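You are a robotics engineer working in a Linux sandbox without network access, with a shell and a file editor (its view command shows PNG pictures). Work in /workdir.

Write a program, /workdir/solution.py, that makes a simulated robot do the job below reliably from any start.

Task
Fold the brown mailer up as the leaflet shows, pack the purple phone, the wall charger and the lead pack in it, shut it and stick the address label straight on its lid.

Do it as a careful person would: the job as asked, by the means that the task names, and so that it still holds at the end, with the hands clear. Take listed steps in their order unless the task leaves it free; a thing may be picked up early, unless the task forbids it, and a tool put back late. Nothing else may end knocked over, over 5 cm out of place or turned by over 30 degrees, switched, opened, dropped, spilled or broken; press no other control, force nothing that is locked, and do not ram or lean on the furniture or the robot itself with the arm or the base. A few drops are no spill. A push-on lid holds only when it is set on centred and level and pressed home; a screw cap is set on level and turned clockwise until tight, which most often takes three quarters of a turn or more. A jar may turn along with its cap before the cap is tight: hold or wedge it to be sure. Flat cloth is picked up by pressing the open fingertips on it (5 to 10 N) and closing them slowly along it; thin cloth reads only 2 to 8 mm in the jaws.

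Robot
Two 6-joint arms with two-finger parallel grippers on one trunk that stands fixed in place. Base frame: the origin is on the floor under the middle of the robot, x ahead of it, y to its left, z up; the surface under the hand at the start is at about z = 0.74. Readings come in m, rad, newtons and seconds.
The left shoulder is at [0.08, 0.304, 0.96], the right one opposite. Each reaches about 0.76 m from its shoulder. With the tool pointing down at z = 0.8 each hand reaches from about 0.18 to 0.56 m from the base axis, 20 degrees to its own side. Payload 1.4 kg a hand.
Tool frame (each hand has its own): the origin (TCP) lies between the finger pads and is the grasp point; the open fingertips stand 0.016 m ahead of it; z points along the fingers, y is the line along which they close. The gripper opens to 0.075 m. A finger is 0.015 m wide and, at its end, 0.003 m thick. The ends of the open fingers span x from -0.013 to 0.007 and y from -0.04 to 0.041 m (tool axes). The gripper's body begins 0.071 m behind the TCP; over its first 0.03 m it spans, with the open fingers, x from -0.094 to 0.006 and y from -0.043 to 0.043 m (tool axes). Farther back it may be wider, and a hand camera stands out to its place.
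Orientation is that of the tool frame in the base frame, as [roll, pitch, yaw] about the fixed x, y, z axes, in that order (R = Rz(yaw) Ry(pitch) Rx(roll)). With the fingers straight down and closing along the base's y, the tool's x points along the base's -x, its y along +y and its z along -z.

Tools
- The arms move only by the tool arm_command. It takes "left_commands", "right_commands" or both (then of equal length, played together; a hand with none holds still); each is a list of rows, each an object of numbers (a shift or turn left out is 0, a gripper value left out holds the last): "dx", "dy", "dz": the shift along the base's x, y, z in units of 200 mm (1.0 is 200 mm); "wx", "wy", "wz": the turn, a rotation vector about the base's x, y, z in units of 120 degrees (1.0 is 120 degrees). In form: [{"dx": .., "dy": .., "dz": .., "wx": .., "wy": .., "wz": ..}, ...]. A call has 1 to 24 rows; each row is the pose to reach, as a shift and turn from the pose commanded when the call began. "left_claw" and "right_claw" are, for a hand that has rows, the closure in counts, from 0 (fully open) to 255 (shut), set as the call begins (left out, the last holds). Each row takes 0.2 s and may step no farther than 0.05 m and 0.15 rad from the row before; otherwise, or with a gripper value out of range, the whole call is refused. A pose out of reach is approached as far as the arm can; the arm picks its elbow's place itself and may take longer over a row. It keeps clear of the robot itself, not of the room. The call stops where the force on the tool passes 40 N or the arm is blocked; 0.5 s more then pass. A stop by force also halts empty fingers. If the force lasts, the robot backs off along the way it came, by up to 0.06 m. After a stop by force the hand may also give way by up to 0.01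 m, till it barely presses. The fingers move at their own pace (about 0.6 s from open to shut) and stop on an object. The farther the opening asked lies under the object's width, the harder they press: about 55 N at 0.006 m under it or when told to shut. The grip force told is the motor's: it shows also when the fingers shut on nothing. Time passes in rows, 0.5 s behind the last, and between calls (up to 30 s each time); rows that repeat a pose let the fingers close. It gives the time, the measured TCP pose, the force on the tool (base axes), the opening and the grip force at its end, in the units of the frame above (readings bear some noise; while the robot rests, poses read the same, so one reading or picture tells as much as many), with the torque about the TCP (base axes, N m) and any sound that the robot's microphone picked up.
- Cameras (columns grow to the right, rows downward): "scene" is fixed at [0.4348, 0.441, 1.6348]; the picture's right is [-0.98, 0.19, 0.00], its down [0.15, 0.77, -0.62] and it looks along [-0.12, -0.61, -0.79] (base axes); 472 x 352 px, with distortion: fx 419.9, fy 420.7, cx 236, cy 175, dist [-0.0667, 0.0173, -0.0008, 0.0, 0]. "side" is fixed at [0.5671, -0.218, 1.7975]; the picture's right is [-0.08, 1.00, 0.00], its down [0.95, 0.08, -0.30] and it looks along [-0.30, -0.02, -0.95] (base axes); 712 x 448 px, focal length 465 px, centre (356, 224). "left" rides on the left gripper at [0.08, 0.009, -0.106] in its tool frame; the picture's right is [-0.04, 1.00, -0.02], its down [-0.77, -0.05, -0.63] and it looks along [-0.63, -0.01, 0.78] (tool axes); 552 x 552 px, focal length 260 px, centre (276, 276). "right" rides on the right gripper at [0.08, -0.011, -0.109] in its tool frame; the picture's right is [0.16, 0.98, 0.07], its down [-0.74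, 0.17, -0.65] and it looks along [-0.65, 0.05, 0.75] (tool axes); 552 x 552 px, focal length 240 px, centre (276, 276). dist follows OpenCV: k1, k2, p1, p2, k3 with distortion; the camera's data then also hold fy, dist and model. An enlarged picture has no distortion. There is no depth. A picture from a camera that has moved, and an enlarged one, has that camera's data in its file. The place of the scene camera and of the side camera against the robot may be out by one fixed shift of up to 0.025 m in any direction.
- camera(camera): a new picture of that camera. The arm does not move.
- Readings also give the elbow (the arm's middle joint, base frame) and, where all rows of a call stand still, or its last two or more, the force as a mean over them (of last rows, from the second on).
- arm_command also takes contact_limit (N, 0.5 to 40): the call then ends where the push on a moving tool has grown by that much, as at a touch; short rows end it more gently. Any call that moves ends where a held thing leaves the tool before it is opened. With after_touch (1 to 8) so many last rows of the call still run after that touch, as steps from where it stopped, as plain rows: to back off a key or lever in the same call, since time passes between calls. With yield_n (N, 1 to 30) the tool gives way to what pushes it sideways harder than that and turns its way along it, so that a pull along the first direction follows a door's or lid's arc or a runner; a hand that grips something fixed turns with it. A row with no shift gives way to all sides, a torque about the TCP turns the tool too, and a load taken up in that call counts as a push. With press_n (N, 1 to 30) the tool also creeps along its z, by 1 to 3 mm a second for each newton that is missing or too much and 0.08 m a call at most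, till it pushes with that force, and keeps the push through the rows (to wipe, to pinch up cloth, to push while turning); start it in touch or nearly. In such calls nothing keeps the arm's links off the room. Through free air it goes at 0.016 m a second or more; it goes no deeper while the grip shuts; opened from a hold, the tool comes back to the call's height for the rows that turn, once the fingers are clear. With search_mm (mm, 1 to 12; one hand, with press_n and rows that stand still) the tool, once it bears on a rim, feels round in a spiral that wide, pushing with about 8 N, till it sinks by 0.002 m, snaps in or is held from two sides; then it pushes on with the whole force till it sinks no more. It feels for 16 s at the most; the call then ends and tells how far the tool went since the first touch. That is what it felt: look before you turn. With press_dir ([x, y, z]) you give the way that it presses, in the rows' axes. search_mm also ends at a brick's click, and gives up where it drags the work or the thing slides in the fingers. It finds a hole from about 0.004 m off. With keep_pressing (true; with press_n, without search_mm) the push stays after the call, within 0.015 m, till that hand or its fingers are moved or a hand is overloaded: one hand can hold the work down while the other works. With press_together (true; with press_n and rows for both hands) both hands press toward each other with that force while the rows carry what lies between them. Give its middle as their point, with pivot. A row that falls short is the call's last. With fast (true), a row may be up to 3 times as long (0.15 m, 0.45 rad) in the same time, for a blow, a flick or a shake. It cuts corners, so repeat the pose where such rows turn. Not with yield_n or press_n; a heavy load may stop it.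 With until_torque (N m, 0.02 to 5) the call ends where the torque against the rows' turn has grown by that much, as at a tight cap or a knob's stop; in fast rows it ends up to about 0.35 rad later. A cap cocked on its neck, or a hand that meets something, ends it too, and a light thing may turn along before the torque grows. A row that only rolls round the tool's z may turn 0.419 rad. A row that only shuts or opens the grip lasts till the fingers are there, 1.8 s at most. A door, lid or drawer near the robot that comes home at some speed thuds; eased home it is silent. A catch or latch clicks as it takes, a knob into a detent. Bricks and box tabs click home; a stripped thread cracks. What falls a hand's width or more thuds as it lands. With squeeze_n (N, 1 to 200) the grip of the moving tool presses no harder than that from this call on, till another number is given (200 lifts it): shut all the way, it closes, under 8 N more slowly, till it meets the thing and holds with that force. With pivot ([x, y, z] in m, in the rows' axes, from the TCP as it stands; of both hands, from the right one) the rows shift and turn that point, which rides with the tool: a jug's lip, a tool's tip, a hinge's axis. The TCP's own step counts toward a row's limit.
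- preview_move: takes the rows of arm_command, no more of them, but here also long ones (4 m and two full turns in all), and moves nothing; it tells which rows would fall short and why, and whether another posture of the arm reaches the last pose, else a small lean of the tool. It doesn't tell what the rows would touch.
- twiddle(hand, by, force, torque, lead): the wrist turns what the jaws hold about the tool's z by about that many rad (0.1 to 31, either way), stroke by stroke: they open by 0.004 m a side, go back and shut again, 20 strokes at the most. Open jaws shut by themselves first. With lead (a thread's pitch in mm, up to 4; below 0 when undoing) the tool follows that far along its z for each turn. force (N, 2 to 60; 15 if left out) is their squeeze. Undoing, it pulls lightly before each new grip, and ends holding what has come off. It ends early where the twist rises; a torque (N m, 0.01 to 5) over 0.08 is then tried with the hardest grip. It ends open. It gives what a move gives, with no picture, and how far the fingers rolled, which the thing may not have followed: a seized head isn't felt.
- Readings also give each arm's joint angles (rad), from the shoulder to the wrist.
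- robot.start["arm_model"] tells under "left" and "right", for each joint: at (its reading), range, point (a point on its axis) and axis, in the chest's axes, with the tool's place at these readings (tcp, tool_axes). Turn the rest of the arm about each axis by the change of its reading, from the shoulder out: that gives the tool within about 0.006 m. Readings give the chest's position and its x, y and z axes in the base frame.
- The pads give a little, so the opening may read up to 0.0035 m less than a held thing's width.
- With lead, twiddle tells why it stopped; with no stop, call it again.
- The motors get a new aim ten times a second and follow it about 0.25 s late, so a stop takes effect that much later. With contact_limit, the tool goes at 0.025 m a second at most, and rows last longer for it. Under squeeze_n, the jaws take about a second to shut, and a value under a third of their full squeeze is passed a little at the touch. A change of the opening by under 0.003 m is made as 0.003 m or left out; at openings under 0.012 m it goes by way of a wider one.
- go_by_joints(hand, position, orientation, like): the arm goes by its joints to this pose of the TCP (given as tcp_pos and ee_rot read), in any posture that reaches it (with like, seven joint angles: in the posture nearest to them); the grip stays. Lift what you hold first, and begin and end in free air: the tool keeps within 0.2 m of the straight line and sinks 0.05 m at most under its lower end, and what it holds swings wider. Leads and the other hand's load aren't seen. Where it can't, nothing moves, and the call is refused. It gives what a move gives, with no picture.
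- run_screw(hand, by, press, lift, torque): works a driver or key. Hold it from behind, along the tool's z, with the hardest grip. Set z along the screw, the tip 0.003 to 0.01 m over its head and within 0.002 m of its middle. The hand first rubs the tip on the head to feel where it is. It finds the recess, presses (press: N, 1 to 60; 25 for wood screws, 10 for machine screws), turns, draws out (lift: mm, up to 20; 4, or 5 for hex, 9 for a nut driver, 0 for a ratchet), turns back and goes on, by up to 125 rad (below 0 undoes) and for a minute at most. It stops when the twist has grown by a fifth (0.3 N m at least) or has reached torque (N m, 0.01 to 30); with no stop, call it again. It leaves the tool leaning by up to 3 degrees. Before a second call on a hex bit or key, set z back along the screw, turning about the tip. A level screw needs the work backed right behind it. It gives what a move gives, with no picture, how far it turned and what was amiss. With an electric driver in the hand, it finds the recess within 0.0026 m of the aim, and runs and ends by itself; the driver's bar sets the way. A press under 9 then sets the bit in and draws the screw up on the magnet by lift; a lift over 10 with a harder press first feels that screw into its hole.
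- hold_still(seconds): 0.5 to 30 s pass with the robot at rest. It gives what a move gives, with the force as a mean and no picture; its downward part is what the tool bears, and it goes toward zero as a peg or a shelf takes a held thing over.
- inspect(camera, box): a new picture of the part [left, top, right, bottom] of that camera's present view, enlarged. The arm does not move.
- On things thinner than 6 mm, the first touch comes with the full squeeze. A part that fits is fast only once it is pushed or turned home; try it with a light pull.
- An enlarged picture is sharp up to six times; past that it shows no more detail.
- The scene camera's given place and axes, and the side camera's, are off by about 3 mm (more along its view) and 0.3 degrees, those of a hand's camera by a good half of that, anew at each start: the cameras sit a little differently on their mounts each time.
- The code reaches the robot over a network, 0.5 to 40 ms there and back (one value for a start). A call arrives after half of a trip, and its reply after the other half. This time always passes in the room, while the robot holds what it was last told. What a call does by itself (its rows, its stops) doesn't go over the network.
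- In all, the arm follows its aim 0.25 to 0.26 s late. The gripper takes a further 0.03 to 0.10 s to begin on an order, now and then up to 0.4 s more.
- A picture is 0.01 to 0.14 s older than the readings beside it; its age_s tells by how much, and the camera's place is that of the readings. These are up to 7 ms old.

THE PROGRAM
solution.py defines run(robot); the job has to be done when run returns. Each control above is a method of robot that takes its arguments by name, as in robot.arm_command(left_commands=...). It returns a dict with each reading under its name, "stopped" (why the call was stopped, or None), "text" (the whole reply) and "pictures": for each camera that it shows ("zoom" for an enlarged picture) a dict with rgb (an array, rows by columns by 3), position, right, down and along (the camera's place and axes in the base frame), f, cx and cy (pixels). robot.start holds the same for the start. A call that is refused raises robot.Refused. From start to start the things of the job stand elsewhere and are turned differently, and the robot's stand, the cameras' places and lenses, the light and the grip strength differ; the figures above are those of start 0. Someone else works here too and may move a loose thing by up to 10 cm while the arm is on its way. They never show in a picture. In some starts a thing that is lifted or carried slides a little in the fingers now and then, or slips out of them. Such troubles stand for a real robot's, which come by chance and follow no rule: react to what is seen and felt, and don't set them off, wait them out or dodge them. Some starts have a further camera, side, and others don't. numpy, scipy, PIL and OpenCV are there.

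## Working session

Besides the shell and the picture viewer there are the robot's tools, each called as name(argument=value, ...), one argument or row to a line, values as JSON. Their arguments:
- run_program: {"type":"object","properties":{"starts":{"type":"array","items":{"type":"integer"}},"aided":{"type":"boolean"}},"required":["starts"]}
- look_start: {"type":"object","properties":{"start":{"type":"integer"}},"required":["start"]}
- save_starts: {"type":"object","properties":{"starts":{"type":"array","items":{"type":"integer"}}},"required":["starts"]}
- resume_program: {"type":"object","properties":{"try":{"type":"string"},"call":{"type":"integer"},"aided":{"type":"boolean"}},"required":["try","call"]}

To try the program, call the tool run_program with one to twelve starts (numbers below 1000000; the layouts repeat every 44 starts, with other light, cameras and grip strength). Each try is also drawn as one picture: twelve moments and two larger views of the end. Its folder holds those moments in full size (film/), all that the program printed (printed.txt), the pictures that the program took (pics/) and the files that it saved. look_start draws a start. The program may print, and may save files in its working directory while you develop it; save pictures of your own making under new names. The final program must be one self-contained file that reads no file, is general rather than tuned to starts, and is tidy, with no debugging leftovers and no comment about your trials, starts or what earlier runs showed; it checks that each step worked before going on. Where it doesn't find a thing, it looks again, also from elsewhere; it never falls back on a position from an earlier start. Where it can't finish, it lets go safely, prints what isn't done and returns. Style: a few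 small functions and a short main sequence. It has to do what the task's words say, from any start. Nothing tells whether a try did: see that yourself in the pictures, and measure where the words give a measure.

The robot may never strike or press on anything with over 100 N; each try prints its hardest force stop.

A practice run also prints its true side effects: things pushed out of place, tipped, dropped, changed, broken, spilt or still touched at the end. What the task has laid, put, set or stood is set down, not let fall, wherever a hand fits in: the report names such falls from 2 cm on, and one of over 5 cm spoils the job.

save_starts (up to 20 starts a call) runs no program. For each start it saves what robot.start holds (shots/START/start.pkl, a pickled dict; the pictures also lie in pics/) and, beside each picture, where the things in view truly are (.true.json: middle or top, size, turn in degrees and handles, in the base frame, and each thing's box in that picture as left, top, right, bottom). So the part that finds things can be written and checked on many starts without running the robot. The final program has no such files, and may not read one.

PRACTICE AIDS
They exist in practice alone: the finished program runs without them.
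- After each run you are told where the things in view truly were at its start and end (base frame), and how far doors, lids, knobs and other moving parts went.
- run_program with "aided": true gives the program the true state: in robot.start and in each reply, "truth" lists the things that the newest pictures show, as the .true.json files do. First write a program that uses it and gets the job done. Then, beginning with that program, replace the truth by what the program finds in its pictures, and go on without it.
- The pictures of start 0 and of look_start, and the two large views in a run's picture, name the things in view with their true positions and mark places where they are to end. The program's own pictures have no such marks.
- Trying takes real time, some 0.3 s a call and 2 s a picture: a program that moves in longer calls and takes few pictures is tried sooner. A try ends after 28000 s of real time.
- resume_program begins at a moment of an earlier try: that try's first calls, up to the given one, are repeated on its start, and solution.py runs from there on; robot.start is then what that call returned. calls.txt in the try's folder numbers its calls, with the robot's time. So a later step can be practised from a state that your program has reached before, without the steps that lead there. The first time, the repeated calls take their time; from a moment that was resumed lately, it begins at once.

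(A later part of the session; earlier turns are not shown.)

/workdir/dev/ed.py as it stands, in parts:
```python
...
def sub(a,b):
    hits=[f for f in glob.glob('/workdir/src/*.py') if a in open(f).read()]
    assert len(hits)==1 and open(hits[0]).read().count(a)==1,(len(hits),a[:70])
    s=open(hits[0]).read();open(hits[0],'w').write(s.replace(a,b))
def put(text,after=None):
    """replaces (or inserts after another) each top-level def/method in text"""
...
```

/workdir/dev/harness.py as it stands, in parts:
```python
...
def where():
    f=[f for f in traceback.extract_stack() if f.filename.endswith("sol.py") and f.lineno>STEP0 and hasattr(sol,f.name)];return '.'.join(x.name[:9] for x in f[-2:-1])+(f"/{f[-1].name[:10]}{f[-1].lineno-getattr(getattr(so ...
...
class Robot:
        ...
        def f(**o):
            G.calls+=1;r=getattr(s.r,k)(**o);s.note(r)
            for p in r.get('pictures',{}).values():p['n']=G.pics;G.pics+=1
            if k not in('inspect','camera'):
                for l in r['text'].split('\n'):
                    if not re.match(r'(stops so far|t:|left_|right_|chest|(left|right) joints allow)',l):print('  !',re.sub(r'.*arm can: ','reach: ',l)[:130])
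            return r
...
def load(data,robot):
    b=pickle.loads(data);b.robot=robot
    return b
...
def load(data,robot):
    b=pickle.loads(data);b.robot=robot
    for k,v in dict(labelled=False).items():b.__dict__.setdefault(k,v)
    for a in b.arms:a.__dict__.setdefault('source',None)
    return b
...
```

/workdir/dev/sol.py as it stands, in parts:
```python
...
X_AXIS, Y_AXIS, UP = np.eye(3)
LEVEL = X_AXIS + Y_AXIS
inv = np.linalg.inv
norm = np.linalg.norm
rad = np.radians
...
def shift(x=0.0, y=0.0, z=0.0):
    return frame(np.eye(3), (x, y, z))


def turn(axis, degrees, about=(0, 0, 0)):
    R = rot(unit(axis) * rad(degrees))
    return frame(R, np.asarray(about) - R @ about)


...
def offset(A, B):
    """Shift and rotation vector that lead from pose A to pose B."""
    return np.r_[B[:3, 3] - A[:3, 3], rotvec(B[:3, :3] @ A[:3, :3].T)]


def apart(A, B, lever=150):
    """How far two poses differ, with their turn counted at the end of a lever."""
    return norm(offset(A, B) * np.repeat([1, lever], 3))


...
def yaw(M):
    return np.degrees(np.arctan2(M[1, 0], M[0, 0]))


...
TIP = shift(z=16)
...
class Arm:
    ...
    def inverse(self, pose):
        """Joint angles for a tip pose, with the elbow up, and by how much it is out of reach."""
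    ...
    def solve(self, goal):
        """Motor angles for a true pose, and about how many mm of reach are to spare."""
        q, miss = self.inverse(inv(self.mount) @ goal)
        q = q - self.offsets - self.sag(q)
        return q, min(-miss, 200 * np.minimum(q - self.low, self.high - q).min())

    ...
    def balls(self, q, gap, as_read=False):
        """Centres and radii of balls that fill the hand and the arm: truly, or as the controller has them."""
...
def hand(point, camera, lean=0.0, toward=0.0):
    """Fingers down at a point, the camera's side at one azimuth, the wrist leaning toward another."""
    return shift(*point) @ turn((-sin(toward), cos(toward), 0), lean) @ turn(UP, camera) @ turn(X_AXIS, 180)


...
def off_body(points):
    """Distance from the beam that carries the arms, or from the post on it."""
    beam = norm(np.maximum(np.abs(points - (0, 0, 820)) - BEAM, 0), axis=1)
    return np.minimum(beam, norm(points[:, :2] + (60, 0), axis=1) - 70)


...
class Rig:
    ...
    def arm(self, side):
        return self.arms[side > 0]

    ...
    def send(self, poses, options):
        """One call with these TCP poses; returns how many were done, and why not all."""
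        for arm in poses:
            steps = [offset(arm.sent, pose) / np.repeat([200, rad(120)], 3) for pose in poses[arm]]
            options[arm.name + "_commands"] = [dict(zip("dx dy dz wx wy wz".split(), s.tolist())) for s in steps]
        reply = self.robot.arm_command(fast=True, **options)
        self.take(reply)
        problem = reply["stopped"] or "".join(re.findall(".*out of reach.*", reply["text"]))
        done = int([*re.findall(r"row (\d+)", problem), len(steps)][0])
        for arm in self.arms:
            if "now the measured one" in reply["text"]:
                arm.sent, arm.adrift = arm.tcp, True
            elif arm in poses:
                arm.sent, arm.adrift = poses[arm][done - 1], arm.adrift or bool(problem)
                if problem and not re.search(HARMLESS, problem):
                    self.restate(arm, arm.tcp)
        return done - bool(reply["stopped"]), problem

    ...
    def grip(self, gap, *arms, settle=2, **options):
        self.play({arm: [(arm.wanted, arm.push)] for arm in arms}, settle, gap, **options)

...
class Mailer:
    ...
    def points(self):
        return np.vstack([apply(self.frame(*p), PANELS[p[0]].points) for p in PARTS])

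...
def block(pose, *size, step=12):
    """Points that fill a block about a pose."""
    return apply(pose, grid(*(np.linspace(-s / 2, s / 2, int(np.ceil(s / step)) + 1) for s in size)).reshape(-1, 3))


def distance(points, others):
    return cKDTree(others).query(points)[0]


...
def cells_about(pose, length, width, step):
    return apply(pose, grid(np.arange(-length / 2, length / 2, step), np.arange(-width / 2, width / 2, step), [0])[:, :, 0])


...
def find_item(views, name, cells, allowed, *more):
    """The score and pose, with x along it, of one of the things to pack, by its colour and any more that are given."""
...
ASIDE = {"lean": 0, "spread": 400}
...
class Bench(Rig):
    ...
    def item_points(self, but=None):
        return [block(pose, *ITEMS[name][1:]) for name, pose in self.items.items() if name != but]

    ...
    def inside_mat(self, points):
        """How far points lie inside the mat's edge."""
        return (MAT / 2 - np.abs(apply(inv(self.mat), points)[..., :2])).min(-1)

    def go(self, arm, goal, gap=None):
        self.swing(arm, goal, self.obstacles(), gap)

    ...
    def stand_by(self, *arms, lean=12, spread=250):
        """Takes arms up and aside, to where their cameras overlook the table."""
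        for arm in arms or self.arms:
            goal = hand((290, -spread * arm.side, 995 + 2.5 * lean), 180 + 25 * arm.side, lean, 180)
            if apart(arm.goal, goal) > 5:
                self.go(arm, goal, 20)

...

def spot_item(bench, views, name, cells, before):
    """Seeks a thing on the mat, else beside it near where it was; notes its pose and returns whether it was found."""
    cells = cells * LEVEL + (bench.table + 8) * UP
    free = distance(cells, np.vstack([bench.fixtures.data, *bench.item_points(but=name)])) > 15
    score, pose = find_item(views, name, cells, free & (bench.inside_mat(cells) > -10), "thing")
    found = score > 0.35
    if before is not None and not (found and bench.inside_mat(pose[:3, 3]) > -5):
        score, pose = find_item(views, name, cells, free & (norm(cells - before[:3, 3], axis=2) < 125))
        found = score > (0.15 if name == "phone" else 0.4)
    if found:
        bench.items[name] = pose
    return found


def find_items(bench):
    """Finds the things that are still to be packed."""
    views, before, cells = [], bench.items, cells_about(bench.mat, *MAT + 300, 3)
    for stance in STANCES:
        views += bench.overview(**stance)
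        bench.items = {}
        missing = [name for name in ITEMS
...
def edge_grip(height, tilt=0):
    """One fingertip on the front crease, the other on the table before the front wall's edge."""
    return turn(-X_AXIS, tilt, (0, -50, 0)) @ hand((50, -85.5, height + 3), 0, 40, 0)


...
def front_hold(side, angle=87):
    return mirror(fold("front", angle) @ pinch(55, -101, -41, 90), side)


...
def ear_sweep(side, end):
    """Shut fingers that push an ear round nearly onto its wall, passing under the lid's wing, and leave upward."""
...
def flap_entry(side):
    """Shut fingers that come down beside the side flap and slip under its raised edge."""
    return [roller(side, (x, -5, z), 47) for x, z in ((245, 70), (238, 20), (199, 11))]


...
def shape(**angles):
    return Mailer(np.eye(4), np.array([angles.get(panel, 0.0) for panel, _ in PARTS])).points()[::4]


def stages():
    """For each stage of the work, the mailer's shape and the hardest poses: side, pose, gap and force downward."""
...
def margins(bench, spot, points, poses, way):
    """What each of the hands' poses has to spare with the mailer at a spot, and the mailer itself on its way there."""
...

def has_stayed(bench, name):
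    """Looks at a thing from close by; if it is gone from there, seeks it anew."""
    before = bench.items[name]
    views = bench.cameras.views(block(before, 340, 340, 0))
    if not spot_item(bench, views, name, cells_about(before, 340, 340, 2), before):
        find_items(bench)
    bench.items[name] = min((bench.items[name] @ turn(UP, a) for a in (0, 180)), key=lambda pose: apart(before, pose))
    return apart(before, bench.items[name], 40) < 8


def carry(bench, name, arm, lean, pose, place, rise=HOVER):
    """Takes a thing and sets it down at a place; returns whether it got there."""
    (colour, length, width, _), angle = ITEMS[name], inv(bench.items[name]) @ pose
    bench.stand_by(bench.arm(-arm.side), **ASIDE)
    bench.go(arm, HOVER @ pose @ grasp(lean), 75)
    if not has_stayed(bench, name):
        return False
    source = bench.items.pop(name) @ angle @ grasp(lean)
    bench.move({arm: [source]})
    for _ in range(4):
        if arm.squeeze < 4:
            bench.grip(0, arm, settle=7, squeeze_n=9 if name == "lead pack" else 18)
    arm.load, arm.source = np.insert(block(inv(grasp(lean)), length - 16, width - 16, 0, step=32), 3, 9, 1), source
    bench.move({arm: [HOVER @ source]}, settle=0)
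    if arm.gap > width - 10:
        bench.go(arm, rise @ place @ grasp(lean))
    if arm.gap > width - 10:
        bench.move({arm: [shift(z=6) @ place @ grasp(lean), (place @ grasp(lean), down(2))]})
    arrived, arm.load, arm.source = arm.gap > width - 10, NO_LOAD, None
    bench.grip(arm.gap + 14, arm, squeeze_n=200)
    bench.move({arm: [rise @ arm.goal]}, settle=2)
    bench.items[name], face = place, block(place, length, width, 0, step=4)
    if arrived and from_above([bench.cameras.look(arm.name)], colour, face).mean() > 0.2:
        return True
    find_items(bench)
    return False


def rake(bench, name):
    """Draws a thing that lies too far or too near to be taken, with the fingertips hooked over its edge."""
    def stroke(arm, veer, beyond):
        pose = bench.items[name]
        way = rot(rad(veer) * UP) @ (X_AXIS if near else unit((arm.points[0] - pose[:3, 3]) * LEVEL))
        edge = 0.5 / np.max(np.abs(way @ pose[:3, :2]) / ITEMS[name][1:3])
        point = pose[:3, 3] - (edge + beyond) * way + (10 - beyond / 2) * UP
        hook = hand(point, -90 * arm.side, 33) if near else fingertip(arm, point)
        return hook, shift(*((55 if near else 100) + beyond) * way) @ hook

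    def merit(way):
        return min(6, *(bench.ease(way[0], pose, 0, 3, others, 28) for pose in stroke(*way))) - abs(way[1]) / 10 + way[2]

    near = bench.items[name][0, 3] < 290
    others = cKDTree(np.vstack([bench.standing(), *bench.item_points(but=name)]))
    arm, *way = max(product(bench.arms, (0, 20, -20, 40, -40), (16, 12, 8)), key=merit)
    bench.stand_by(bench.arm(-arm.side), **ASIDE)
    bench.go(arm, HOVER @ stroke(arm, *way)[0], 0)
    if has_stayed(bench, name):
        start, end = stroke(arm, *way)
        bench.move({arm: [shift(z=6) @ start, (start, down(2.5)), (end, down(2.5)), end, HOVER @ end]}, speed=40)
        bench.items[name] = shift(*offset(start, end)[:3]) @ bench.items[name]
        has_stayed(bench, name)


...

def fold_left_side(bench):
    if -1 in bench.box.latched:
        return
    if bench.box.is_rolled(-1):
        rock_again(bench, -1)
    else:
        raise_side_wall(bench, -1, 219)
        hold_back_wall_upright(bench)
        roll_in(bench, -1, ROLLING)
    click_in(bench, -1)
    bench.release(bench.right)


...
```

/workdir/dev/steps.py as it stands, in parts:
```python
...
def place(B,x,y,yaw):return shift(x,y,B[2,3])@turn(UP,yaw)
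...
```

```bash
cd /workdir && ./show find_item from_above match surroundings; sed -n 1,70p src/3_cameras.py; sed -n 113,140p src/3_cameras.py; ls runs/124_start440/pics | grep png | sed -n '/^17[0-9]/p' | tr '\n' ' '; sed -n 62,68p runs/124_start440/log.txt | cut -c1-150
```

```text
def find_item(views, name, cells, allowed, *more):
    """The score and pose, with x along it, of one of the things to pack, by its colour and any more that are given."""
    def evidence(points, power):
        return np.mean([np.minimum(from_above(views, kind, points - 6 * UP), from_above(views, kind, points + 6 * UP)) ** power
                        for kind in (colour, *more)], 0)

    colour, length, width, _ = ITEMS[name]
    shape = block(np.eye(4), length - 2, width - 2, 0, step=2)
    pattern = shape, surroundings(shape, 2, 12), range(0, 180, 3)
    score, pose = match(cells, evidence(cells, 1), *pattern, allowed)
    near = cells_about(shift(*pose[:3, 3]), 200, 200, 2)
    return score, match(near, evidence(near, 3), *pattern, norm(near - pose[:3, 3], axis=2) < 22)[1]

def from_above(views, colour, cells):
    """How much each cell has a colour, in the views that see it; steep views count more."""
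    weights = [view.sees(cells) * unit(view.eye - cells)[..., 2] ** 2 for view in views]
    shown = [sample(view.shows(colour), view.project(cells)) for view in views]
    return np.float32(np.sum(np.multiply(weights, shown), 0) / np.maximum(np.sum(weights, 0), 0.02))

def match(cells, evidence, inside, outside, angles, allowed=True):
    """The score and pose at which evidence is highest inside a shape and lowest outside it."""
    x, y = cells[1, 0] - cells[0, 0], cells[0, 1] - cells[0, 0]
    axes = unit(np.array([x, y, np.cross(x, y)])).T
    reach = int(norm(np.vstack([inside, outside]), axis=1).max() / norm(x)) + 1
    best = (-np.inf, None)
    for angle in angles:
        kernel = np.zeros((2 * reach + 1,) * 2, np.float32)
        for points, sign in ((inside, 1), (outside, -1)):
            at = apply(turn(UP, angle), points)[:, :2] / norm(x) + reach + 0.5
            np.add.at(kernel, tuple(np.int32(at.T)), sign / len(points))
        scores = cv2.filter2D(np.float32(evidence), -1, kernel, borderType=cv2.BORDER_CONSTANT)
        _, score, _, at = cv2.minMaxLoc(scores * allowed)
        if score > best[0]:
            best = score, frame(axes, cells[at[::-1]]) @ turn(UP, angle)
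    return best

def surroundings(shape, near, far):
    """Points in a band round a flat shape."""
    points = block(shift(*shape.mean(0)), *np.ptp(shape[:, :2], axis=0) * 1.2 + 2 * far, 0, step=near)
    return points[np.abs(distance(points, shape) - (near + far) / 2) < (far - near) / 2]

# ---------------------------------------------------------------- cameras

# Colours as log(red / green) + i log(blue / green): hue, its tolerance and the least saturation.
HUES = {"card": (-56, 30, 0.14), "mat": (-158, 42, 0.14), "phone": (65, 27, 0.25), "lead pack": (142, 34, 0.3)}
CARD_TONES = np.array([0.17, 0, -0.25])


def chroma_of(tones):
    return tones[..., 0] - tones[..., 1] + 1j * (tones[..., 2] - tones[..., 1])


class View:
    """A picture, with its camera's true pose and what the arms hide of it."""

    def __init__(self, picture, pose, palette, balls):
        self.pose, self.focal = pose, picture["f"]
        self.eye = pose[:3, 3]
        self.centre = np.array([picture["cx"], picture["cy"]]) - 0.5
        self.rgb = cv2.GaussianBlur(np.float32(picture["rgb"]), (0, 0), 0.7) + 8
        self.paint(*palette)
        rows, columns = self.card.shape
        pixels = grid(np.arange(0, rows + 4, 4), np.arange(0, columns + 4, 4))[..., ::-1]
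        rays = unit(np.insert(pixels - self.centre, 2, self.focal, -1))
        self.sight = np.full(rays.shape[:2], 1e4, np.float32)
        for centre, radius in zip(apply(inv(pose), balls[0]), balls[1] + 3):
            if norm(centre) > radius + 8:
                covered = rays @ centre > np.sqrt(centre @ centre - radius ** 2)
                self.sight[covered] = np.minimum(self.sight[covered], norm(centre) - radius)
        self.sight = cv2.erode(self.sight, np.ones((3, 3)), borderValue=0)

    def paint(self, tint, mat):
        """Takes the camera's tint out of all but burnt-out pixels, and notes the mat's colour if that is known."""
        glare = np.clip((self.rgb.min(2, keepdims=True) - 235) / 20, 0, 1)
        self.tones, self.mat = (np.log(self.rgb) - np.float32(tint)) * (1 - glare) + 0.5 * glare, mat
        self.card = self.shows("card")

    def palette(self, card, mat):
        """The camera's tint and the mat's colour, from points on the card and on the mat."""
        card, mat = (np.median(sample(np.log(self.rgb), self.project(points)), 0) for points in (card, mat))
        return card - CARD_TONES, chroma_of(mat - card + CARD_TONES)

    def shows(self, kind):
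        """For each pixel, how well it has this colour (0 to 1)."""
        (_, green, blue), chroma = np.moveaxis(self.tones, -1, 0), chroma_of(self.tones)
        if kind == "thing":
            return np.clip(1 - self.card - self.shows("mat"), 0, 1)
        if kind in ("white", "pale"):
            return np.clip(np.minimum((0.2 - np.abs(chroma)) * 12, (blue + (0.05 if kind == "white" else 0.7)) * 6), 0, 1)
        if kind == "dark":
            return np.clip(np.minimum((0.3 - np.abs(chroma - 0.15j)) * 12, (-0.2 - green) * 6), 0, 1)
        hue, tolerance, saturation = HUES[kind]
        if self.mat and kind == "mat":
            hue, tolerance = np.angle(self.mat, deg=True), 28
        error = np.abs(np.angle(chroma * np.exp(-1j * rad(hue)), deg=True))
        fit = np.minimum((tolerance - error) / 16, (np.abs(chroma) - saturation) * 12)
        if self.mat and kind == "lead pack":
            fit = np.minimum(fit, (np.abs(chroma - self.mat) - 0.27) * 8)
        return np.float32(np.clip(0.5 + fit, 0, 1))

    def project(self, points):
        local = (points - self.eye) @ self.pose[:3, :3]
        return self.centre + self.focal * local[..., :2] / np.maximum(local[..., 2:], 1)

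    def sees(self, points):
        rays = self.eye - points
        free = sample(self.sight, self.project(points) / 4) > norm(rays, axis=-1)
        for height in (790, 850):
            share = np.clip((height - points[..., 2:]) / np.maximum(rays[..., 2:], 1), 0, 1)
            free &= (np.abs(points + share * rays)[..., :2] > BEAM[:2]).any(-1)
        return free
    def pose(self, name):
        carrier = self.carriers[name].pose if name in self.carriers else np.eye(4)
        return carrier @ self.seats[name] @ self.fixes[name]

    def look(self, name, points=None):
        """A new view, enlarged on the given points."""
        first = self.first[name]
        size = np.array(first["rgb"].shape[1::-1])
        low, high = 0 * size, size
        if points is not None:
            local = apply(inv(self.pose(name)), points)
            pixels = (first["cx"], first["cy"]) + first["f"] * local[:, :2] / np.maximum(local[:, 2:], 1)
            low = np.clip(pixels.min(0) - 16, 0, size - 40)
            high = np.clip(pixels.max(0) + 16, low + 40, size)
        picture = self.rig.robot.inspect(camera=name, box=[int(v) for v in (*low, *high)])["pictures"]["zoom"]
        if name in self.carriers:
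            self.carriers[name].locate(told_pose(picture) @ inv(TIP @ self.seats[name]))
        balls = [np.concatenate(parts) for parts in zip(*(arm.balls(arm.q, arm.gap) for arm in self.rig.arms))]
        return View(picture, self.pose(name), self.palettes[name], balls)

    def views(self, points, afar=False):
        """New views from all cameras, or only from the fixed ones; these are enlarged on the points."""
        return [self.look(name, points if name in self.fixed else None)
                for name in self.trusted if name in self.fixed or not afar]


173_zoom.png 174_zoom.png 175_zoom.png 176_zoom.png #168 relocate/carry20 |r g14/0 f0 0 0 p-7 1 73
#173 ITEM28 phone 0.54 e0 -2 -1
#173 ITEM29 lead  0.56 e-1 2 -2
#173 ITEM30 charg 0.67 e8 4 -1
#179 ITEM31 charg 0.29 e9 4 -1
#179 ITEM32 charg 0.03 e-140 31 -43
#185 ITEM34 phone 0.54 e3 -1 -1
```

```bash
cd /workdir && ./py - <<'E'
import cv2,numpy as np
d='/workdir/runs/124_start440/pics/'
import os
n=sorted(f for f in os.listdir(d) if f.endswith('png') and 165<=int(f.split('_')[0])<=180);print(n)
im=[cv2.imread(d+f) for f in n[-4:]]
im=[cv2.resize(i,(int(i.shape[1]*400/i.shape[0]),400)) for i in im]
cv2.imwrite('/tmp/m.png',np.hstack(im))
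E
sed -n 50,64p runs/124_start440/log.txt | cut -c1-150
```

```text
['165_zoom.png', '166_zoom.png', '167_zoom.png', '168_zoom.png', '173_zoom.png', '174_zoom.png', '175_zoom.png', '176_zoom.png', '180_zoom.png']
#145 bring_bla/slide_alon25 |l g0/41 f0 -1 -6 p-126 -31 -1|r g0/42 f0 0 -8 p124 26 -2
#146 bring_bla/slide_alon26 |l g0/41 f0 0 1 p-126 -31 34|r g0/42 f0 0 -1 p123 26 32
#150 bring_bla/slide_alon28 LOOK20 [393 -1 -90] : e2 -0 -1  q0.85 ~
#156 ITEM21 charg 0.32 e5 1 -3
#156 ITEM22 charg 0.00 e72 78 30
#162 ITEM24 phone 0.54 e1 0 -1
#162 ITEM25 lead  0.56 e-1 2 -2
#162 ITEM26 charg 0.68 e9 2 -3
#164 relocate/carry8 |r g20/0 f0 0 -3 p-12 5 15
#165 relocate/carry11 |r g0/14 f0 0 -4 p-13 6 15
#166 relocate/carry13 |r g0/13 f0 -1 1 p-8 3 38
#167 relocate/carry19 |r g14/0 f0 0 0 p-7 0 39
#168 relocate/carry20 |r g14/0 f0 0 0 p-7 1 73
#173 ITEM28 phone 0.54 e0 -2 -1
#173 ITEM29 lead  0.56 e-1 2 -2
```

View /tmp/m.png

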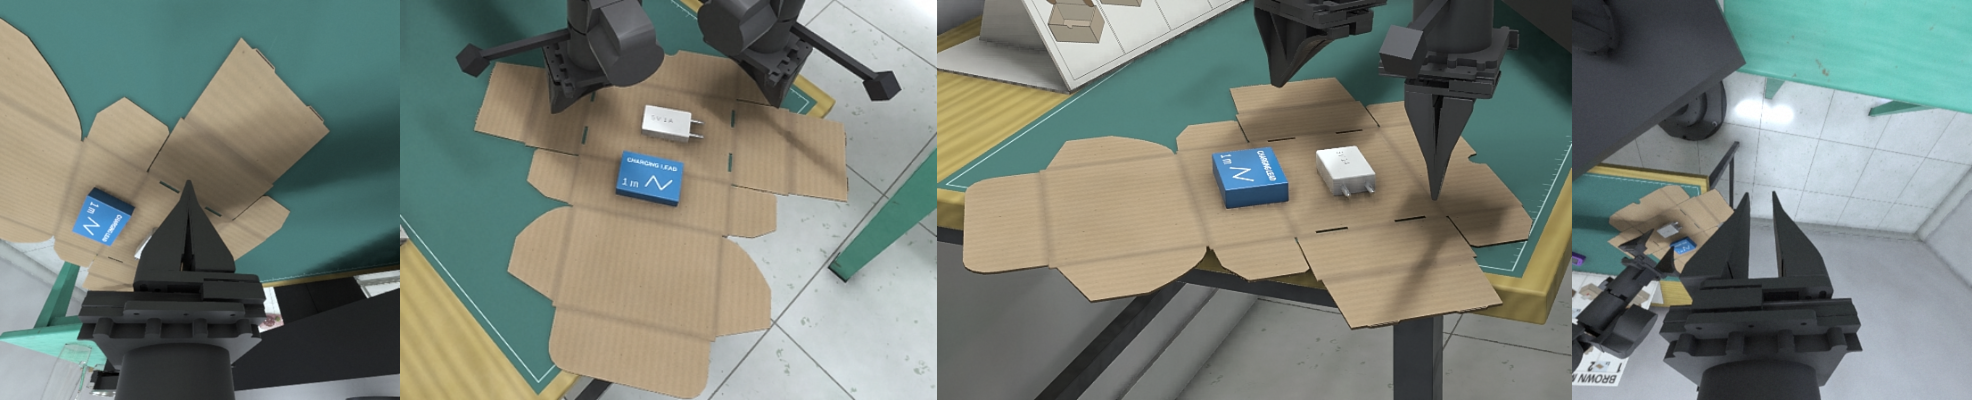

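```bash
cd /workdir && cat dev/see.py | cut -c1-220; ./py dev/see.py 124_start440 31 0123 420 4
```

```text
# ./py dev/see.py RUN look,look [cams] [width]: the looks' pictures with the true (green) model drawn on
from harness import *
def overlay(v,box,im,col,k):
    for p in PARTS:
        P=box.rim(*p)[:,0];ok=box.trace(v.eye,P,PARTS)[0]<3
        for x in v.project(P[ok]):cv2.circle(im,tuple(np.int32((x+.5)*k*16)),12,col,-1,cv2.LINE_AA,4)
def see(run,looks,cams=None,w=330,boxes=None,cols=5):
    run=glob.glob(f'/workdir/runs/{run}*')[0].split('/')[-1];L=looks_of(run);ims=[]
    for i in looks:
        for j,v in enumerate(views_of(run,L[i])):
            if cams and str(j) not in cams:continue
            im=np.uint8(np.clip((v.rgb-8)/255,0,1)**.8*255)[:,:,::-1];k=w/max(im.shape[:2]);im=cv2.resize(im,None,fx=k,fy=k,interpolation=cv2.INTER_AREA)
            if boxes:overlay(v,boxes[i],im,(0,0,255),k)
            ims.append(np.pad(im,((0,w-im.shape[0]),(0,w-im.shape[1]),(0,0))))
    cols=min(cols,len(ims));ims+=[0*ims[0]]*(-len(ims)%cols);cv2.imwrite('/tmp/m.png',np.vstack([np.hstack(ims[i:i+cols]) for i in range(0,len(ims),cols)]))
if __name__=='__main__':a=sys.argv+[None]*3;see(a[1],eval(a[2]+','),a[3],int(a[4] or 330),cols=int(a[5] or 4))
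```

View /tmp/m.png

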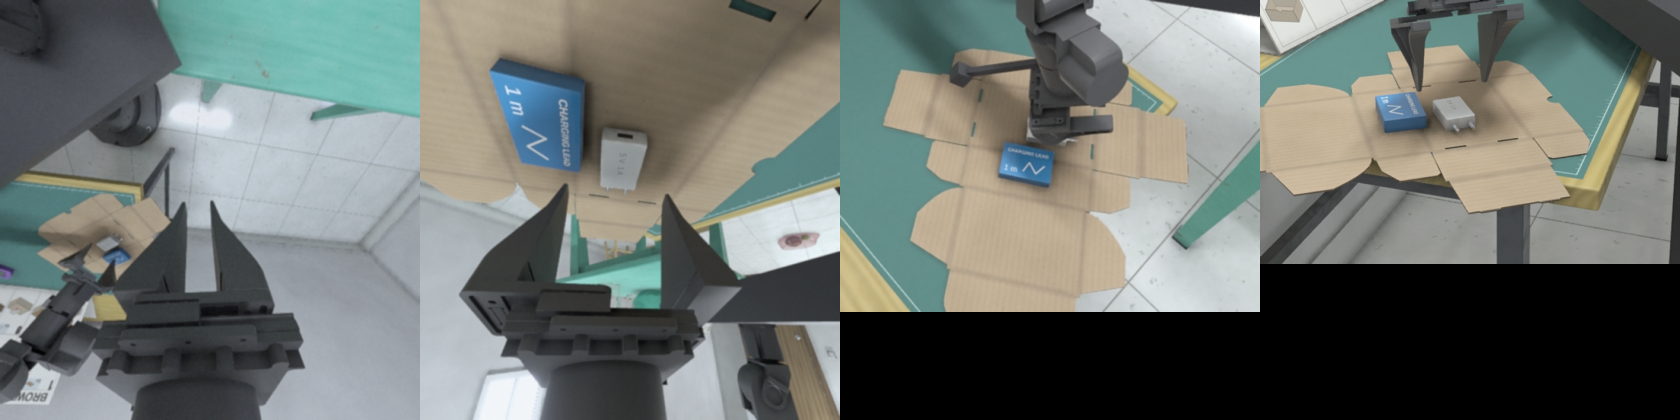

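```bash
cd /workdir && ./py - <<'E'
from ed import *
put('''def spot_item(bench, views, name, cells, before):
    """Seeks a thing on the mat or the blank, else beside them near where it was.

    Notes its pose and returns whether it was found; less proof is asked the nearer it lies to its last place.
    """
    def is_backed(points, leeway):
        return (bench.inside_mat(points) > -leeway) | (distance(points, bench.box.points()) < 12)

    cells = cells * LEVEL + (bench.table + 8) * UP
    free = distance(cells, np.vstack([bench.fixtures.data, *bench.item_points(but=name)])) > 15
    moved = 0 if before is None else norm(cells - before[:3, 3], axis=2)
    score, pose = find_item(views, name, cells, (free & is_backed(cells, 10)) * np.where(moved < 125, 1, 0.75), "thing")
    found = score > (0.22 if before is not None and apart(before, pose, 0) < 10 else 0.35)
    if before is not None and not (found and is_backed(pose[:3, 3], 5)):
        score, pose = find_item(views, name, cells, free & (moved < 125))
        found = score > (0.15 if name == "phone" else 0.4)
    if found:
        bench.items[name] = pose
    return found
''')
put('''def has_stayed(bench, name, arm):
    """Looks at a thing from where a hand hovers over it; if it is gone from there, seeks it anew."""
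    before, hover, gap = bench.items[name], arm.goal, arm.gap
    views = bench.cameras.views(block(before, 340, 340, 0))
    if not spot_item(bench, views, name, cells_about(before, 340, 340, 2), before):
        find_items(bench)
        bench.stand_by(bench.arm(-arm.side), **ASIDE)
        bench.go(arm, hover, gap)
    bench.items[name] = min((bench.items[name] @ turn(UP, a) for a in (0, 180)), key=lambda pose: apart(before, pose))
    return apart(before, bench.items[name], 40) < 8
''')
sub('if not has_stayed(bench, name):','if not has_stayed(bench, name, arm):')
sub('    if has_stayed(bench, name):','    if has_stayed(bench, name, arm):')
sub('        has_stayed(bench, name)\n','        has_stayed(bench, name, arm)\n')
E
./build; ./show apart distance; ./last 450 594 603 124 | cut -c1-170; echo; ./last 470 455 463 124 | cut -c1-170; grep -n "def looks_of" -A6 dev/harness.py | cut -c1-200; grep -n "pickle.dump" dev/harness.py | cut -c1-260; ls runs/124_start450
```

```text
def apart(A, B, lever=150):
    """How far two poses differ, with their turn counted at the end of a lever."""
    return norm(offset(A, B) * np.repeat([1, lever], 3))

def distance(points, others):
    return cKDTree(others).query(points)[0]

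#594 carry17 |l g47/11 f0 0 -3 p-2 2 21
#595 carry19 |l g61/0 f0 0 -2 p1 3 19
#596 carry20 |l g61/0 f0 0 -1 p2 4 93
 ! reach: row 23 (row 23: the arm would meet the robot's body; short by 0.014 m and 0.035 rad)
TROUBLE in pack 599 Trouble: left hand out of reach, approached as far as the arm can: row 23 (row 23: the arm would meet the robot's body; short by 0.014 m and 0.035 rad
#600 let_go4 |l g0/38 f0 0 0 p-316 -99 63
#601 let_go4 |l g30/0 f0 0 0 p-316 -99 63
#602 let_go4 |l g30/0 f0 0 0 p-310 -71 104
#603 let_go4 |r g20/0 f0 0 0 p447 -123 241

#456 hold18 LOOK55 [381 141 -99 t2] : e1 -2 -1 q0.83 ~
MOVED 457 label feeder -4 1 0
#458 lift_side_5 [384 150 -97 t4] |l g2/55 f2 1 0 p-57 -58 42
 ! reach: row 1 (row 1: the arm would meet the robot's body; short by 0.011 m and 0.052 rad)
NEAR 460 raise_sid/lift_side_6 -4
#460 lift_side_6 [384 149 -97 t4] |r g0/39 f0 0 0 p255 -16 61
TROUBLE in fold_right_side 459 Trouble: right hand out of reach, approached as far as the arm can: row 1 (row 1: the arm would meet the robot's body; short by 0.011 m and
#461 let_go4 [383 150 -97 t4] |l g2/56 f0 0 1 p-57 -57 41
#462 let_go4 [384 152 -97] |l g30/0 f1 0 0 p-56 -58 51
#463 let_go4 |l g30/0 f-1 0 1 p-55 -58 51
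133:def looks_of(run):return pickle.load(open(f'/workdir/runs/{run}/looks.pkl','rb'))
134-def load(data,robot):
135-    b=pickle.loads(data);b.robot=robot
136-    for k,v in dict(labelled=False).items():b.__dict__.setdefault(k,v)
137-    for a in b.arms:a.__dict__.setdefault('source',None)
138-    return b
139-def verdict():
66:    G.looks.append(dict(kind=kind,views=[v.args for v in views],truth=copy.deepcopy(G.truth),fresh={n for n,c in G.stamp.items() if c>G.calls-len(views)},W=G.W,call=G.calls,where=where(),**o));pickle.dump(G.looks,open('looks.pkl','wb'))
101:    r=bench.robot;bench.robot=None;G.states[G.key]=(name,G.moved,G.W,copy.deepcopy(G.truth),pickle.dumps(bench));bench.robot=r;pickle.dump(G.states,open('state.pkl','wb'))
165:    pickle.dump((cameras,sightings,blank,G.__dict__.get('sights')),open(f'cal{G.calls}.pkl','wb'));cameras.rig.robot=r;G.sights=[]
cal48.pkl
calls.txt
film
film.png
log.txt
looks.pkl
new
pics
printed.txt
solution.py
state.pkl
```

```bash
cd /workdir && cat > dev/st.py <<'E'
from harness import *
import sol
def state(run,name=None,i=-1):
    S=pickle.load(open(f'/workdir/runs/{run}/state.pkl','rb'))
    return pickle.loads([s for s in S.values() if name is None or s[0]==name][i][4])
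E
cat > /tmp/t.py <<'E'
from st import *
np.set_printoptions(precision=0,suppress=True)
def rep(b,a,P,tag):
    q,sp=a.solve(P);c,r=a.balls(q,0,True);m=off_body(c)-r;i=m.argsort()[:3]
    c2,r2=a.balls(q,0);f=b.fixtures.query(c2)[0]-r2
    print(tag,'spare',round(sp),[(int(k),c[k],round(m[k])) for k in i],'true',round((off_body(c2)-r2).min()),'fix',round(f.min()),np.degrees(q))
b=state('124_start470','fold_left_side',0)
for k,S in b.spots.items():
    st=stages()[k];print(k,S[:2,3],round(yaw(S)),round(min(margins(b,S,*st,[S]))))
for P in flap_entry(1):rep(b,b.right,shift(381,141,b.table)@turn(UP,-99)@P,'470')
b=state('124_start450','fold_right_side')
print(b.items['charger'][:3,3],yaw(b.items['charger']))
for x in (170,176,182):
  for z in (0,35):rep(b,b.left,hand((x,356,b.table+z+6),90,33),'450')
E
./py /tmp/t.py
```

```text
front lift [331. 101.] -69 8
front crease [300. 120.] -85 31
back lift [310.  80.] -95 20
back crease [410. 160.] -55 18
left ears [370. 120.] -70 15
left flap [380. 140.] -85 22
left roll [400. 180.] -85 14
right ears [400. 160.] -85 17
right flap [380. 140.] -100 -5
packing [370.  40.] -95 15
lid [380.  40.] -90 -1
470 spare 28 [(37, array([ 186., -112.,  859.]), 22), (36, array([ 218., -131.,  872.]), 67), (39, array([ 186., -241.,  974.]), 88)] true 28 fix 30 [ 25.  12. 167. -59.  78.  56.]
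470 spare 25 [(37, array([ 186., -105.,  810.]), 21), (39, array([ 186., -236.,  924.]), 43), (36, array([ 218., -124.,  823.]), 64)] true 29 fix -5 [ 27.  36. 165. -81.  79.  57.]
470 spare 36 [(37, array([192., -66., 802.]), 27), (39, array([ 197., -205.,  915.]), 41), (36, array([224., -85., 814.]), 70)] true 35 fix -6 [ 35.  38. 159. -78.  86.  62.]
[201. 365. 761.] 119.99999999987998
450 spare 94 [(11, array([179., 352., 774.]), 31), (29, array([189., 350., 849.]), 31), (12, array([179., 332., 774.]), 32)] true 29 fix 306 [ -3.  26. 141.  45.  91. -91.]
450 spare 94 [(10, array([172., 352., 794.]), 23), (0, array([175., 352., 792.]), 26), (11, array([179., 353., 810.]), 28)] true 22 fix 315 [ -3.  18. 140.  55.  91. -91.]
450 spare 94 [(11, array([185., 352., 774.]), 37), (12, array([185., 332., 774.]), 37), (29, array([195., 350., 849.]), 37)] true 35 fix 300 [ -3.  27. 139.  46.  91. -91.]
450 spare 94 [(10, array([178., 352., 794.]), 29), (0, array([181., 352., 792.]), 32), (11, array([185., 353., 810.]), 34)] true 28 fix 309 [ -3.  19. 138.  55.  91. -91.]
450 spare 95 [(11, array([191., 352., 774.]), 42), (12, array([191., 332., 774.]), 43), (29, array([201., 350., 849.]), 43)] true 41 fix 295 [ -3.  27. 138.  47.  91. -91.]
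450 spare 94 [(10, array([184., 352., 794.]), 35), (0, array([187., 352., 792.]), 38), (11, array([191., 352., 810.]), 40)] true 34 fix 304 [ -3.  20. 137.  56.  91. -91.]
```

```bash
cd /workdir && cat > dev/x2.py <<'E'
import re
from sol import *
R=bench.robot
while hasattr(R,'robot'):R=R.robot
B=shift(381,141,740)@turn(UP,-99)
tests=[('flap0',1,B@flap_entry(1)[0]),('flap1',1,B@flap_entry(1)[1]),('flap2',1,B@flap_entry(1)[2]),
 ('rakeH',-1,hand((176,356,790),90,33)),('rakeL',-1,hand((176,356,755),90,33)),('rakeL20',-1,hand((176,356,755),90,20)),('rakeM',-1,hand((176,356,772),90,38)),
 ('vert90',-1,hand((220,200,745),90)),('vert0',-1,hand((260,100,745),0)),('vert180',1,hand((260,-100,745),180)),('vert45',1,hand((260,-100,745),-45)),
 ('edge',1,shift(300,0,740)@turn(UP,-90)@edge_grip(-1,-4)),('hold',1,shift(270,0,740)@turn(UP,-90)@front_hold(1)),('ear',-1,shift(300,0,740)@turn(UP,-90)@ear_sweep(-1,-1)[0][0])]
for gap in (None,0):
  if gap==0:bench.grip(0,*bench.arms)
  for tag,side,P in tests:
    a=bench.arm(side)
    def cl(Q):
        c,r=a.balls(a.inverse(Q)[0],a.gap,True);m=off_body(c)-r;return m.min(),m.argmin()
    dx=next(d for d in range(-100,200) if cl(shift(d)@P)[0]>50 and cl(shift(d+20)@P)[0]>50)
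    Ps=[shift(dx-2*i)@P for i in range(23)];Ps=[shift(60,0,60)@Ps[0]]+Ps
    rows=[dict(zip("dx dy dz wx wy wz".split(),(offset(a.sent,Q@inv(TIP))/np.repeat([200,rad(120)],3)).tolist())) for Q in Ps]
    try:t=R.preview_move(**{a.name+'_commands':rows})['text']
    except Exception as e:t=str(e)
    m=re.search(r"row (\d+): the arm would meet",t)
    print('PV',gap,tag,m and (m.group(1),[round(float(v)) for v in cl(Ps[int(m.group(1))-1])]),t[:200] if not m or tag=='flap0' else '')
E
./do "EXP 'x2'"; grep -n "def EXP" -A4 dev/harness.py | cut -c1-200; grep -n "class .*Robot\|class Spy\|__getattr__" -A3 dev/harness.py | cut -c1-160 | head
```

```text
173:def EXP(b,name):
174-    exec(open(f'/workdir/dev/{name}.py').read(),{**globals(),**vars(sol),'bench':b,'G':G})
175-sol.EXP=EXP
176-def wall(side):
177-    a=tangles();o,t,i=(a[part(p,side)] for p in('outer','top','inner'));P=apply(fold('inner',o,t,i),(219.4,0,MID))
26:class Robot:
27-    def __init__(s,r):s.r=r;s.start=r.start;s.Refused=r.Refused;s.note(r.start)
28-    def note(s,r):
29-        for t in r.get('truth',[]):
--
34:    def __getattr__(s,k):
35-        def f(**o):
36-            G.calls+=1;r=getattr(s.r,k)(**o);s.note(r)
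37-            for p in r.get('pictures',{}).values():p['n']=G.pics;G.pics+=1
```

run_program(
  starts=[470],
  aided=true,
)

```text
start 470: the program ran to its end; ended at 2 s after 1 calls; force stops 0; side effects: none; picture: runs/125_start470/film.png
truly, at the start (base frame, m): brown mailer middle [0.235, 0.097, 0.74], turned -80.0 degrees; purple phone middle [0.491, 0.331, 0.746], turned -79.0 degrees; brown mailer inside top [0.239, 0.098, 0.741], turned -80.0 degrees; wall charger middle [0.25, 0.412, 0.747], turned 158.0 degrees; lead pack middle [0.392, 0.44, 0.747], turned 106.0 degrees; address label middle [0.402, -0.199, 0.814], turned -60.0 degrees; brown mailer right outer wall middle [0.256, -0.023, 0.74], turned to -0.0 degrees (shut 90.0, open 0.0); brown mailer right back ear middle [0.339, 0.001, 0.74], turned to 0.0 degrees (shut 90.0, open 0.0); brown mailer right wall top middle [0.262, -0.056, 0.74], turned to 0.0 degrees (shut 90.0, open 0.0); brown mailer right inner wall middle [0.268, -0.088, 0.74], turned to 0.0 degrees (shut 90.0, open 0.0); brown mailer back wall middle [0.321, 0.112, 0.74], turned to -0.0 degrees (shut 90.0, open 0.0); brown mailer right front ear middle [0.171, -0.029, 0.74], turned to -0.0 degrees (shut 90.0, open 0.0); brown mailer front wall middle [0.15, 0.082, 0.74], turned to -0.0 degrees (shut 90.0, open 0.0); brown mailer right lid wing middle [0.425, 0.023, 0.74], turned to 0.0 degrees (shut 90.0, open 0.0); brown mailer left back ear middle [0.3, 0.223, 0.74], turned to 0.0 degrees (shut 90.0, open 0.0); brown mailer lid middle [0.406, 0.127, 0.74], turned to -0.0 degrees (shut 90.0, open 0.0)
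truly, at the end (base frame, m): brown mailer middle [0.235, 0.097, 0.74], turned -80.0 degrees; purple phone middle [0.491, 0.331, 0.746], turned -79.0 degrees; brown mailer inside top [0.239, 0.098, 0.741], turned -80.0 degrees; wall charger middle [0.25, 0.412, 0.747], turned 158.0 degrees; lead pack middle [0.392, 0.44, 0.747], turned 106.0 degrees; address label middle [0.402, -0.199, 0.814], turned -60.0 degrees; brown mailer right outer wall middle [0.256, -0.023, 0.74], turned to -0.0 degrees (shut 90.0, open 0.0); brown mailer right back ear middle [0.339, 0.001, 0.74], turned to 0.0 degrees (shut 90.0, open 0.0); brown mailer right wall top middle [0.262, -0.056, 0.74], turned to 0.0 degrees (shut 90.0, open 0.0); brown mailer right inner wall middle [0.268, -0.088, 0.74], turned to 0.0 degrees (shut 90.0, open 0.0); brown mailer back wall middle [0.321, 0.112, 0.74], turned to -0.0 degrees (shut 90.0, open 0.0); brown mailer right front ear middle [0.171, -0.029, 0.74], turned to -0.0 degrees (shut 90.0, open 0.0); brown mailer front wall middle [0.15, 0.082, 0.74], turned to -0.0 degrees (shut 90.0, open 0.0); brown mailer right lid wing middle [0.425, 0.023, 0.74], turned to 0.0 degrees (shut 90.0, open 0.0); brown mailer left back ear middle [0.3, 0.223, 0.74], turned to 0.0 degrees (shut 90.0, open 0.0); brown mailer lid middle [0.406, 0.127, 0.74], turned to -0.0 degrees (shut 90.0, open 0.0)
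truly, parts that move: brown mailer right outer wall turns from 90 (shut) to 0 (open) degrees: -0 at the start, -0 to -0 on the way, -0 at the end; brown mailer right back ear turns from 90 (shut) to 0 (open) degrees: 0 at the start, 0 to 0 on the way, 0 at the end; brown mailer right wall top turns from 90 (shut) to 0 (open) degrees: 0 at the start, 0 to 0 on the way, 0 at the end; brown mailer right inner wall turns from 90 (shut) to 0 (open) degrees: 0 at the start, 0 to 0 on the way, 0 at the end; brown mailer back wall turns from 90 (shut) to 0 (open) degrees: -0 at the start, -0 to -0 on the way, -0 at the end; brown mailer right front ear turns from 90 (shut) to 0 (open) degrees: -0 at the start, -0 to -0 on the way, -0 at the end; brown mailer front wall turns from 90 (shut) to 0 (open) degrees: -0 at the start, -0 to -0 on the way, -0 at the end; brown mailer right lid wing turns from 90 (shut) to 0 (open) degrees: 0 at the start, 0 to 0 on the way, 0 at the end
```

```bash
cd /workdir && d=$(ls -d runs/* | tail -1); cut -c1-260 $d/printed.txt; tail -5 $d/log.txt | cut -c1-300
```

```text
PV 0 vert45 None 'function' object has no attribute 'preview_move'
PV 0 edge None 'function' object has no attribute 'preview_move'
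PV 0 hold None 'function' object has no attribute 'preview_move'
PV 0 ear None 'function' object has no attribute 'preview_move'
== #1 EXP 'x2' t2 [235 97 -80] 
```

```bash
cd /workdir && sed -i "s/^while hasattr(R,'robot'):R=R.robot/R=R.r/" dev/x2.py
```

```text
(no output)
```

run_program(
  starts=[470],
  aided=true,
)

```text
start 470: the program ran to its end; ended at 2 s after 29 calls; force stops 0; side effects: none; picture: runs/126_start470/film.png
truly, at the start (base frame, m): brown mailer middle [0.235, 0.097, 0.74], turned -80.0 degrees; purple phone middle [0.491, 0.331, 0.746], turned -79.0 degrees; brown mailer inside top [0.239, 0.098, 0.741], turned -80.0 degrees; wall charger middle [0.25, 0.412, 0.747], turned 158.0 degrees; lead pack middle [0.392, 0.44, 0.747], turned 106.0 degrees; address label middle [0.402, -0.199, 0.814], turned -60.0 degrees; brown mailer right outer wall middle [0.256, -0.023, 0.74], turned to -0.0 degrees (shut 90.0, open 0.0); brown mailer right back ear middle [0.339, 0.001, 0.74], turned to 0.0 degrees (shut 90.0, open 0.0); brown mailer right wall top middle [0.262, -0.056, 0.74], turned to 0.0 degrees (shut 90.0, open 0.0); brown mailer right inner wall middle [0.268, -0.088, 0.74], turned to 0.0 degrees (shut 90.0, open 0.0); brown mailer back wall middle [0.321, 0.112, 0.74], turned to -0.0 degrees (shut 90.0, open 0.0); brown mailer right front ear middle [0.171, -0.029, 0.74], turned to -0.0 degrees (shut 90.0, open 0.0); brown mailer front wall middle [0.15, 0.082, 0.74], turned to -0.0 degrees (shut 90.0, open 0.0); brown mailer right lid wing middle [0.425, 0.023, 0.74], turned to 0.0 degrees (shut 90.0, open 0.0); brown mailer left back ear middle [0.3, 0.223, 0.74], turned to 0.0 degrees (shut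 90.0, open 0.0); brown mailer lid middle [0.406, 0.127, 0.74], turned to -0.0 degrees (shut 90.0, open 0.0)
truly, at the end (base frame, m): brown mailer middle [0.235, 0.097, 0.74], turned -80.0 degrees; purple phone middle [0.491, 0.331, 0.746], turned -79.0 degrees; brown mailer inside top [0.239, 0.098, 0.741], turned -80.0 degrees; wall charger middle [0.25, 0.412, 0.747], turned 158.0 degrees; lead pack middle [0.392, 0.44, 0.747], turned 106.0 degrees; address label middle [0.402, -0.199, 0.814], turned -60.0 degrees; brown mailer right outer wall middle [0.256, -0.023, 0.74], turned to -0.0 degrees (shut 90.0, open 0.0); brown mailer right back ear middle [0.339, 0.001, 0.74], turned to 0.0 degrees (shut 90.0, open 0.0); brown mailer right wall top middle [0.262, -0.056, 0.74], turned to 0.0 degrees (shut 90.0, open 0.0); brown mailer right inner wall middle [0.268, -0.088, 0.74], turned to 0.0 degrees (shut 90.0, open 0.0); brown mailer back wall middle [0.321, 0.112, 0.74], turned to -0.0 degrees (shut 90.0, open 0.0); brown mailer right front ear middle [0.171, -0.029, 0.74], turned to -0.0 degrees (shut 90.0, open 0.0); brown mailer front wall middle [0.15, 0.082, 0.74], turned to -0.0 degrees (shut 90.0, open 0.0); brown mailer right lid wing middle [0.425, 0.023, 0.74], turned to 0.0 degrees (shut 90.0, open 0.0); brown mailer left back ear middle [0.3, 0.223, 0.74], turned to 0.0 degrees (shut 90.0, open 0.0); brown mailer lid middle [0.406, 0.127, 0.74], turned to -0.0 degrees (shut 90.0, open 0.0)
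truly, parts that move: brown mailer right outer wall turns from 90 (shut) to 0 (open) degrees: -0 at the start, -0 to -0 on the way, -0 at the end; brown mailer right back ear turns from 90 (shut) to 0 (open) degrees: 0 at the start, 0 to 0 on the way, 0 at the end; brown mailer right wall top turns from 90 (shut) to 0 (open) degrees: 0 at the start, 0 to 0 on the way, 0 at the end; brown mailer right inner wall turns from 90 (shut) to 0 (open) degrees: 0 at the start, 0 to 0 on the way, 0 at the end; brown mailer back wall turns from 90 (shut) to 0 (open) degrees: -0 at the start, -0 to -0 on the way, -0 at the end; brown mailer right front ear turns from 90 (shut) to 0 (open) degrees: -0 at the start, -0 to -0 on the way, -0 at the end; brown mailer front wall turns from 90 (shut) to 0 (open) degrees: -0 at the start, -0 to -0 on the way, -0 at the end; brown mailer right lid wing turns from 90 (shut) to 0 (open) degrees: 0 at the start, 0 to 0 on the way, 0 at the end
```

```bash
cd /workdir && d=$(ls -d runs/* | tail -1); grep -A1 PV $d/log.txt | cut -c1-200
```

```text
PV None flap0 ('18', [19, 37]) right hand would fall short: row 18, 19, 20, 21, 22, 23, 24 (row 18: the arm would meet the robot's body; short by 0.003 m and 0.0 rad; no clear posture reaches the last
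PV None flap1 ('19', [17, 37]) 
PV None flap2 ('20', [14, 37]) 
PV None rakeH ('21', [12, 10]) 
PV None rakeL ('24', [10, 10]) 
PV None rakeL20 ('22', [11, 12]) 
PV None rakeM ('21', [12, 10]) 
PV None vert90 ('17', [20, 16]) 
PV None vert0 ('1', [117, 9]) 
PV None vert180 None every row is in reach
PV None vert45 ('16', [22, 9]) 
PV None edge ('17', [21, 9]) 
PV None hold ('17', [21, 7]) 
PV None ear ('17', [21, 6]) 
PV 0 flap0 ('18', [19, 37]) right hand would fall short: row 18, 19, 20, 21, 22, 23, 24 (row 18: the arm would meet the robot's body; short by 0.003 m and 0.0 rad; no clear posture reaches the last po
PV 0 flap1 ('19', [17, 37]) 
PV 0 flap2 ('20', [14, 37]) 
PV 0 rakeH ('22', [11, 10]) 
PV 0 rakeL ('24', [9, 20]) 
PV 0 rakeL20 ('22', [10, 20]) 
PV 0 rakeM None every row is in reach
PV 0 vert90 ('22', [11, 29]) 
PV 0 vert0 ('1', [117, 9]) 
PV 0 vert180 None every row is in reach
PV 0 vert45 ('22', [11, 22]) 
PV 0 edge ('22', [11, 25]) 
PV 0 hold None every row is in reach
PV 0 ear ('24', [10, 31]) 
== #1 EXP 'x2' t2 [235 97 -80] 
```

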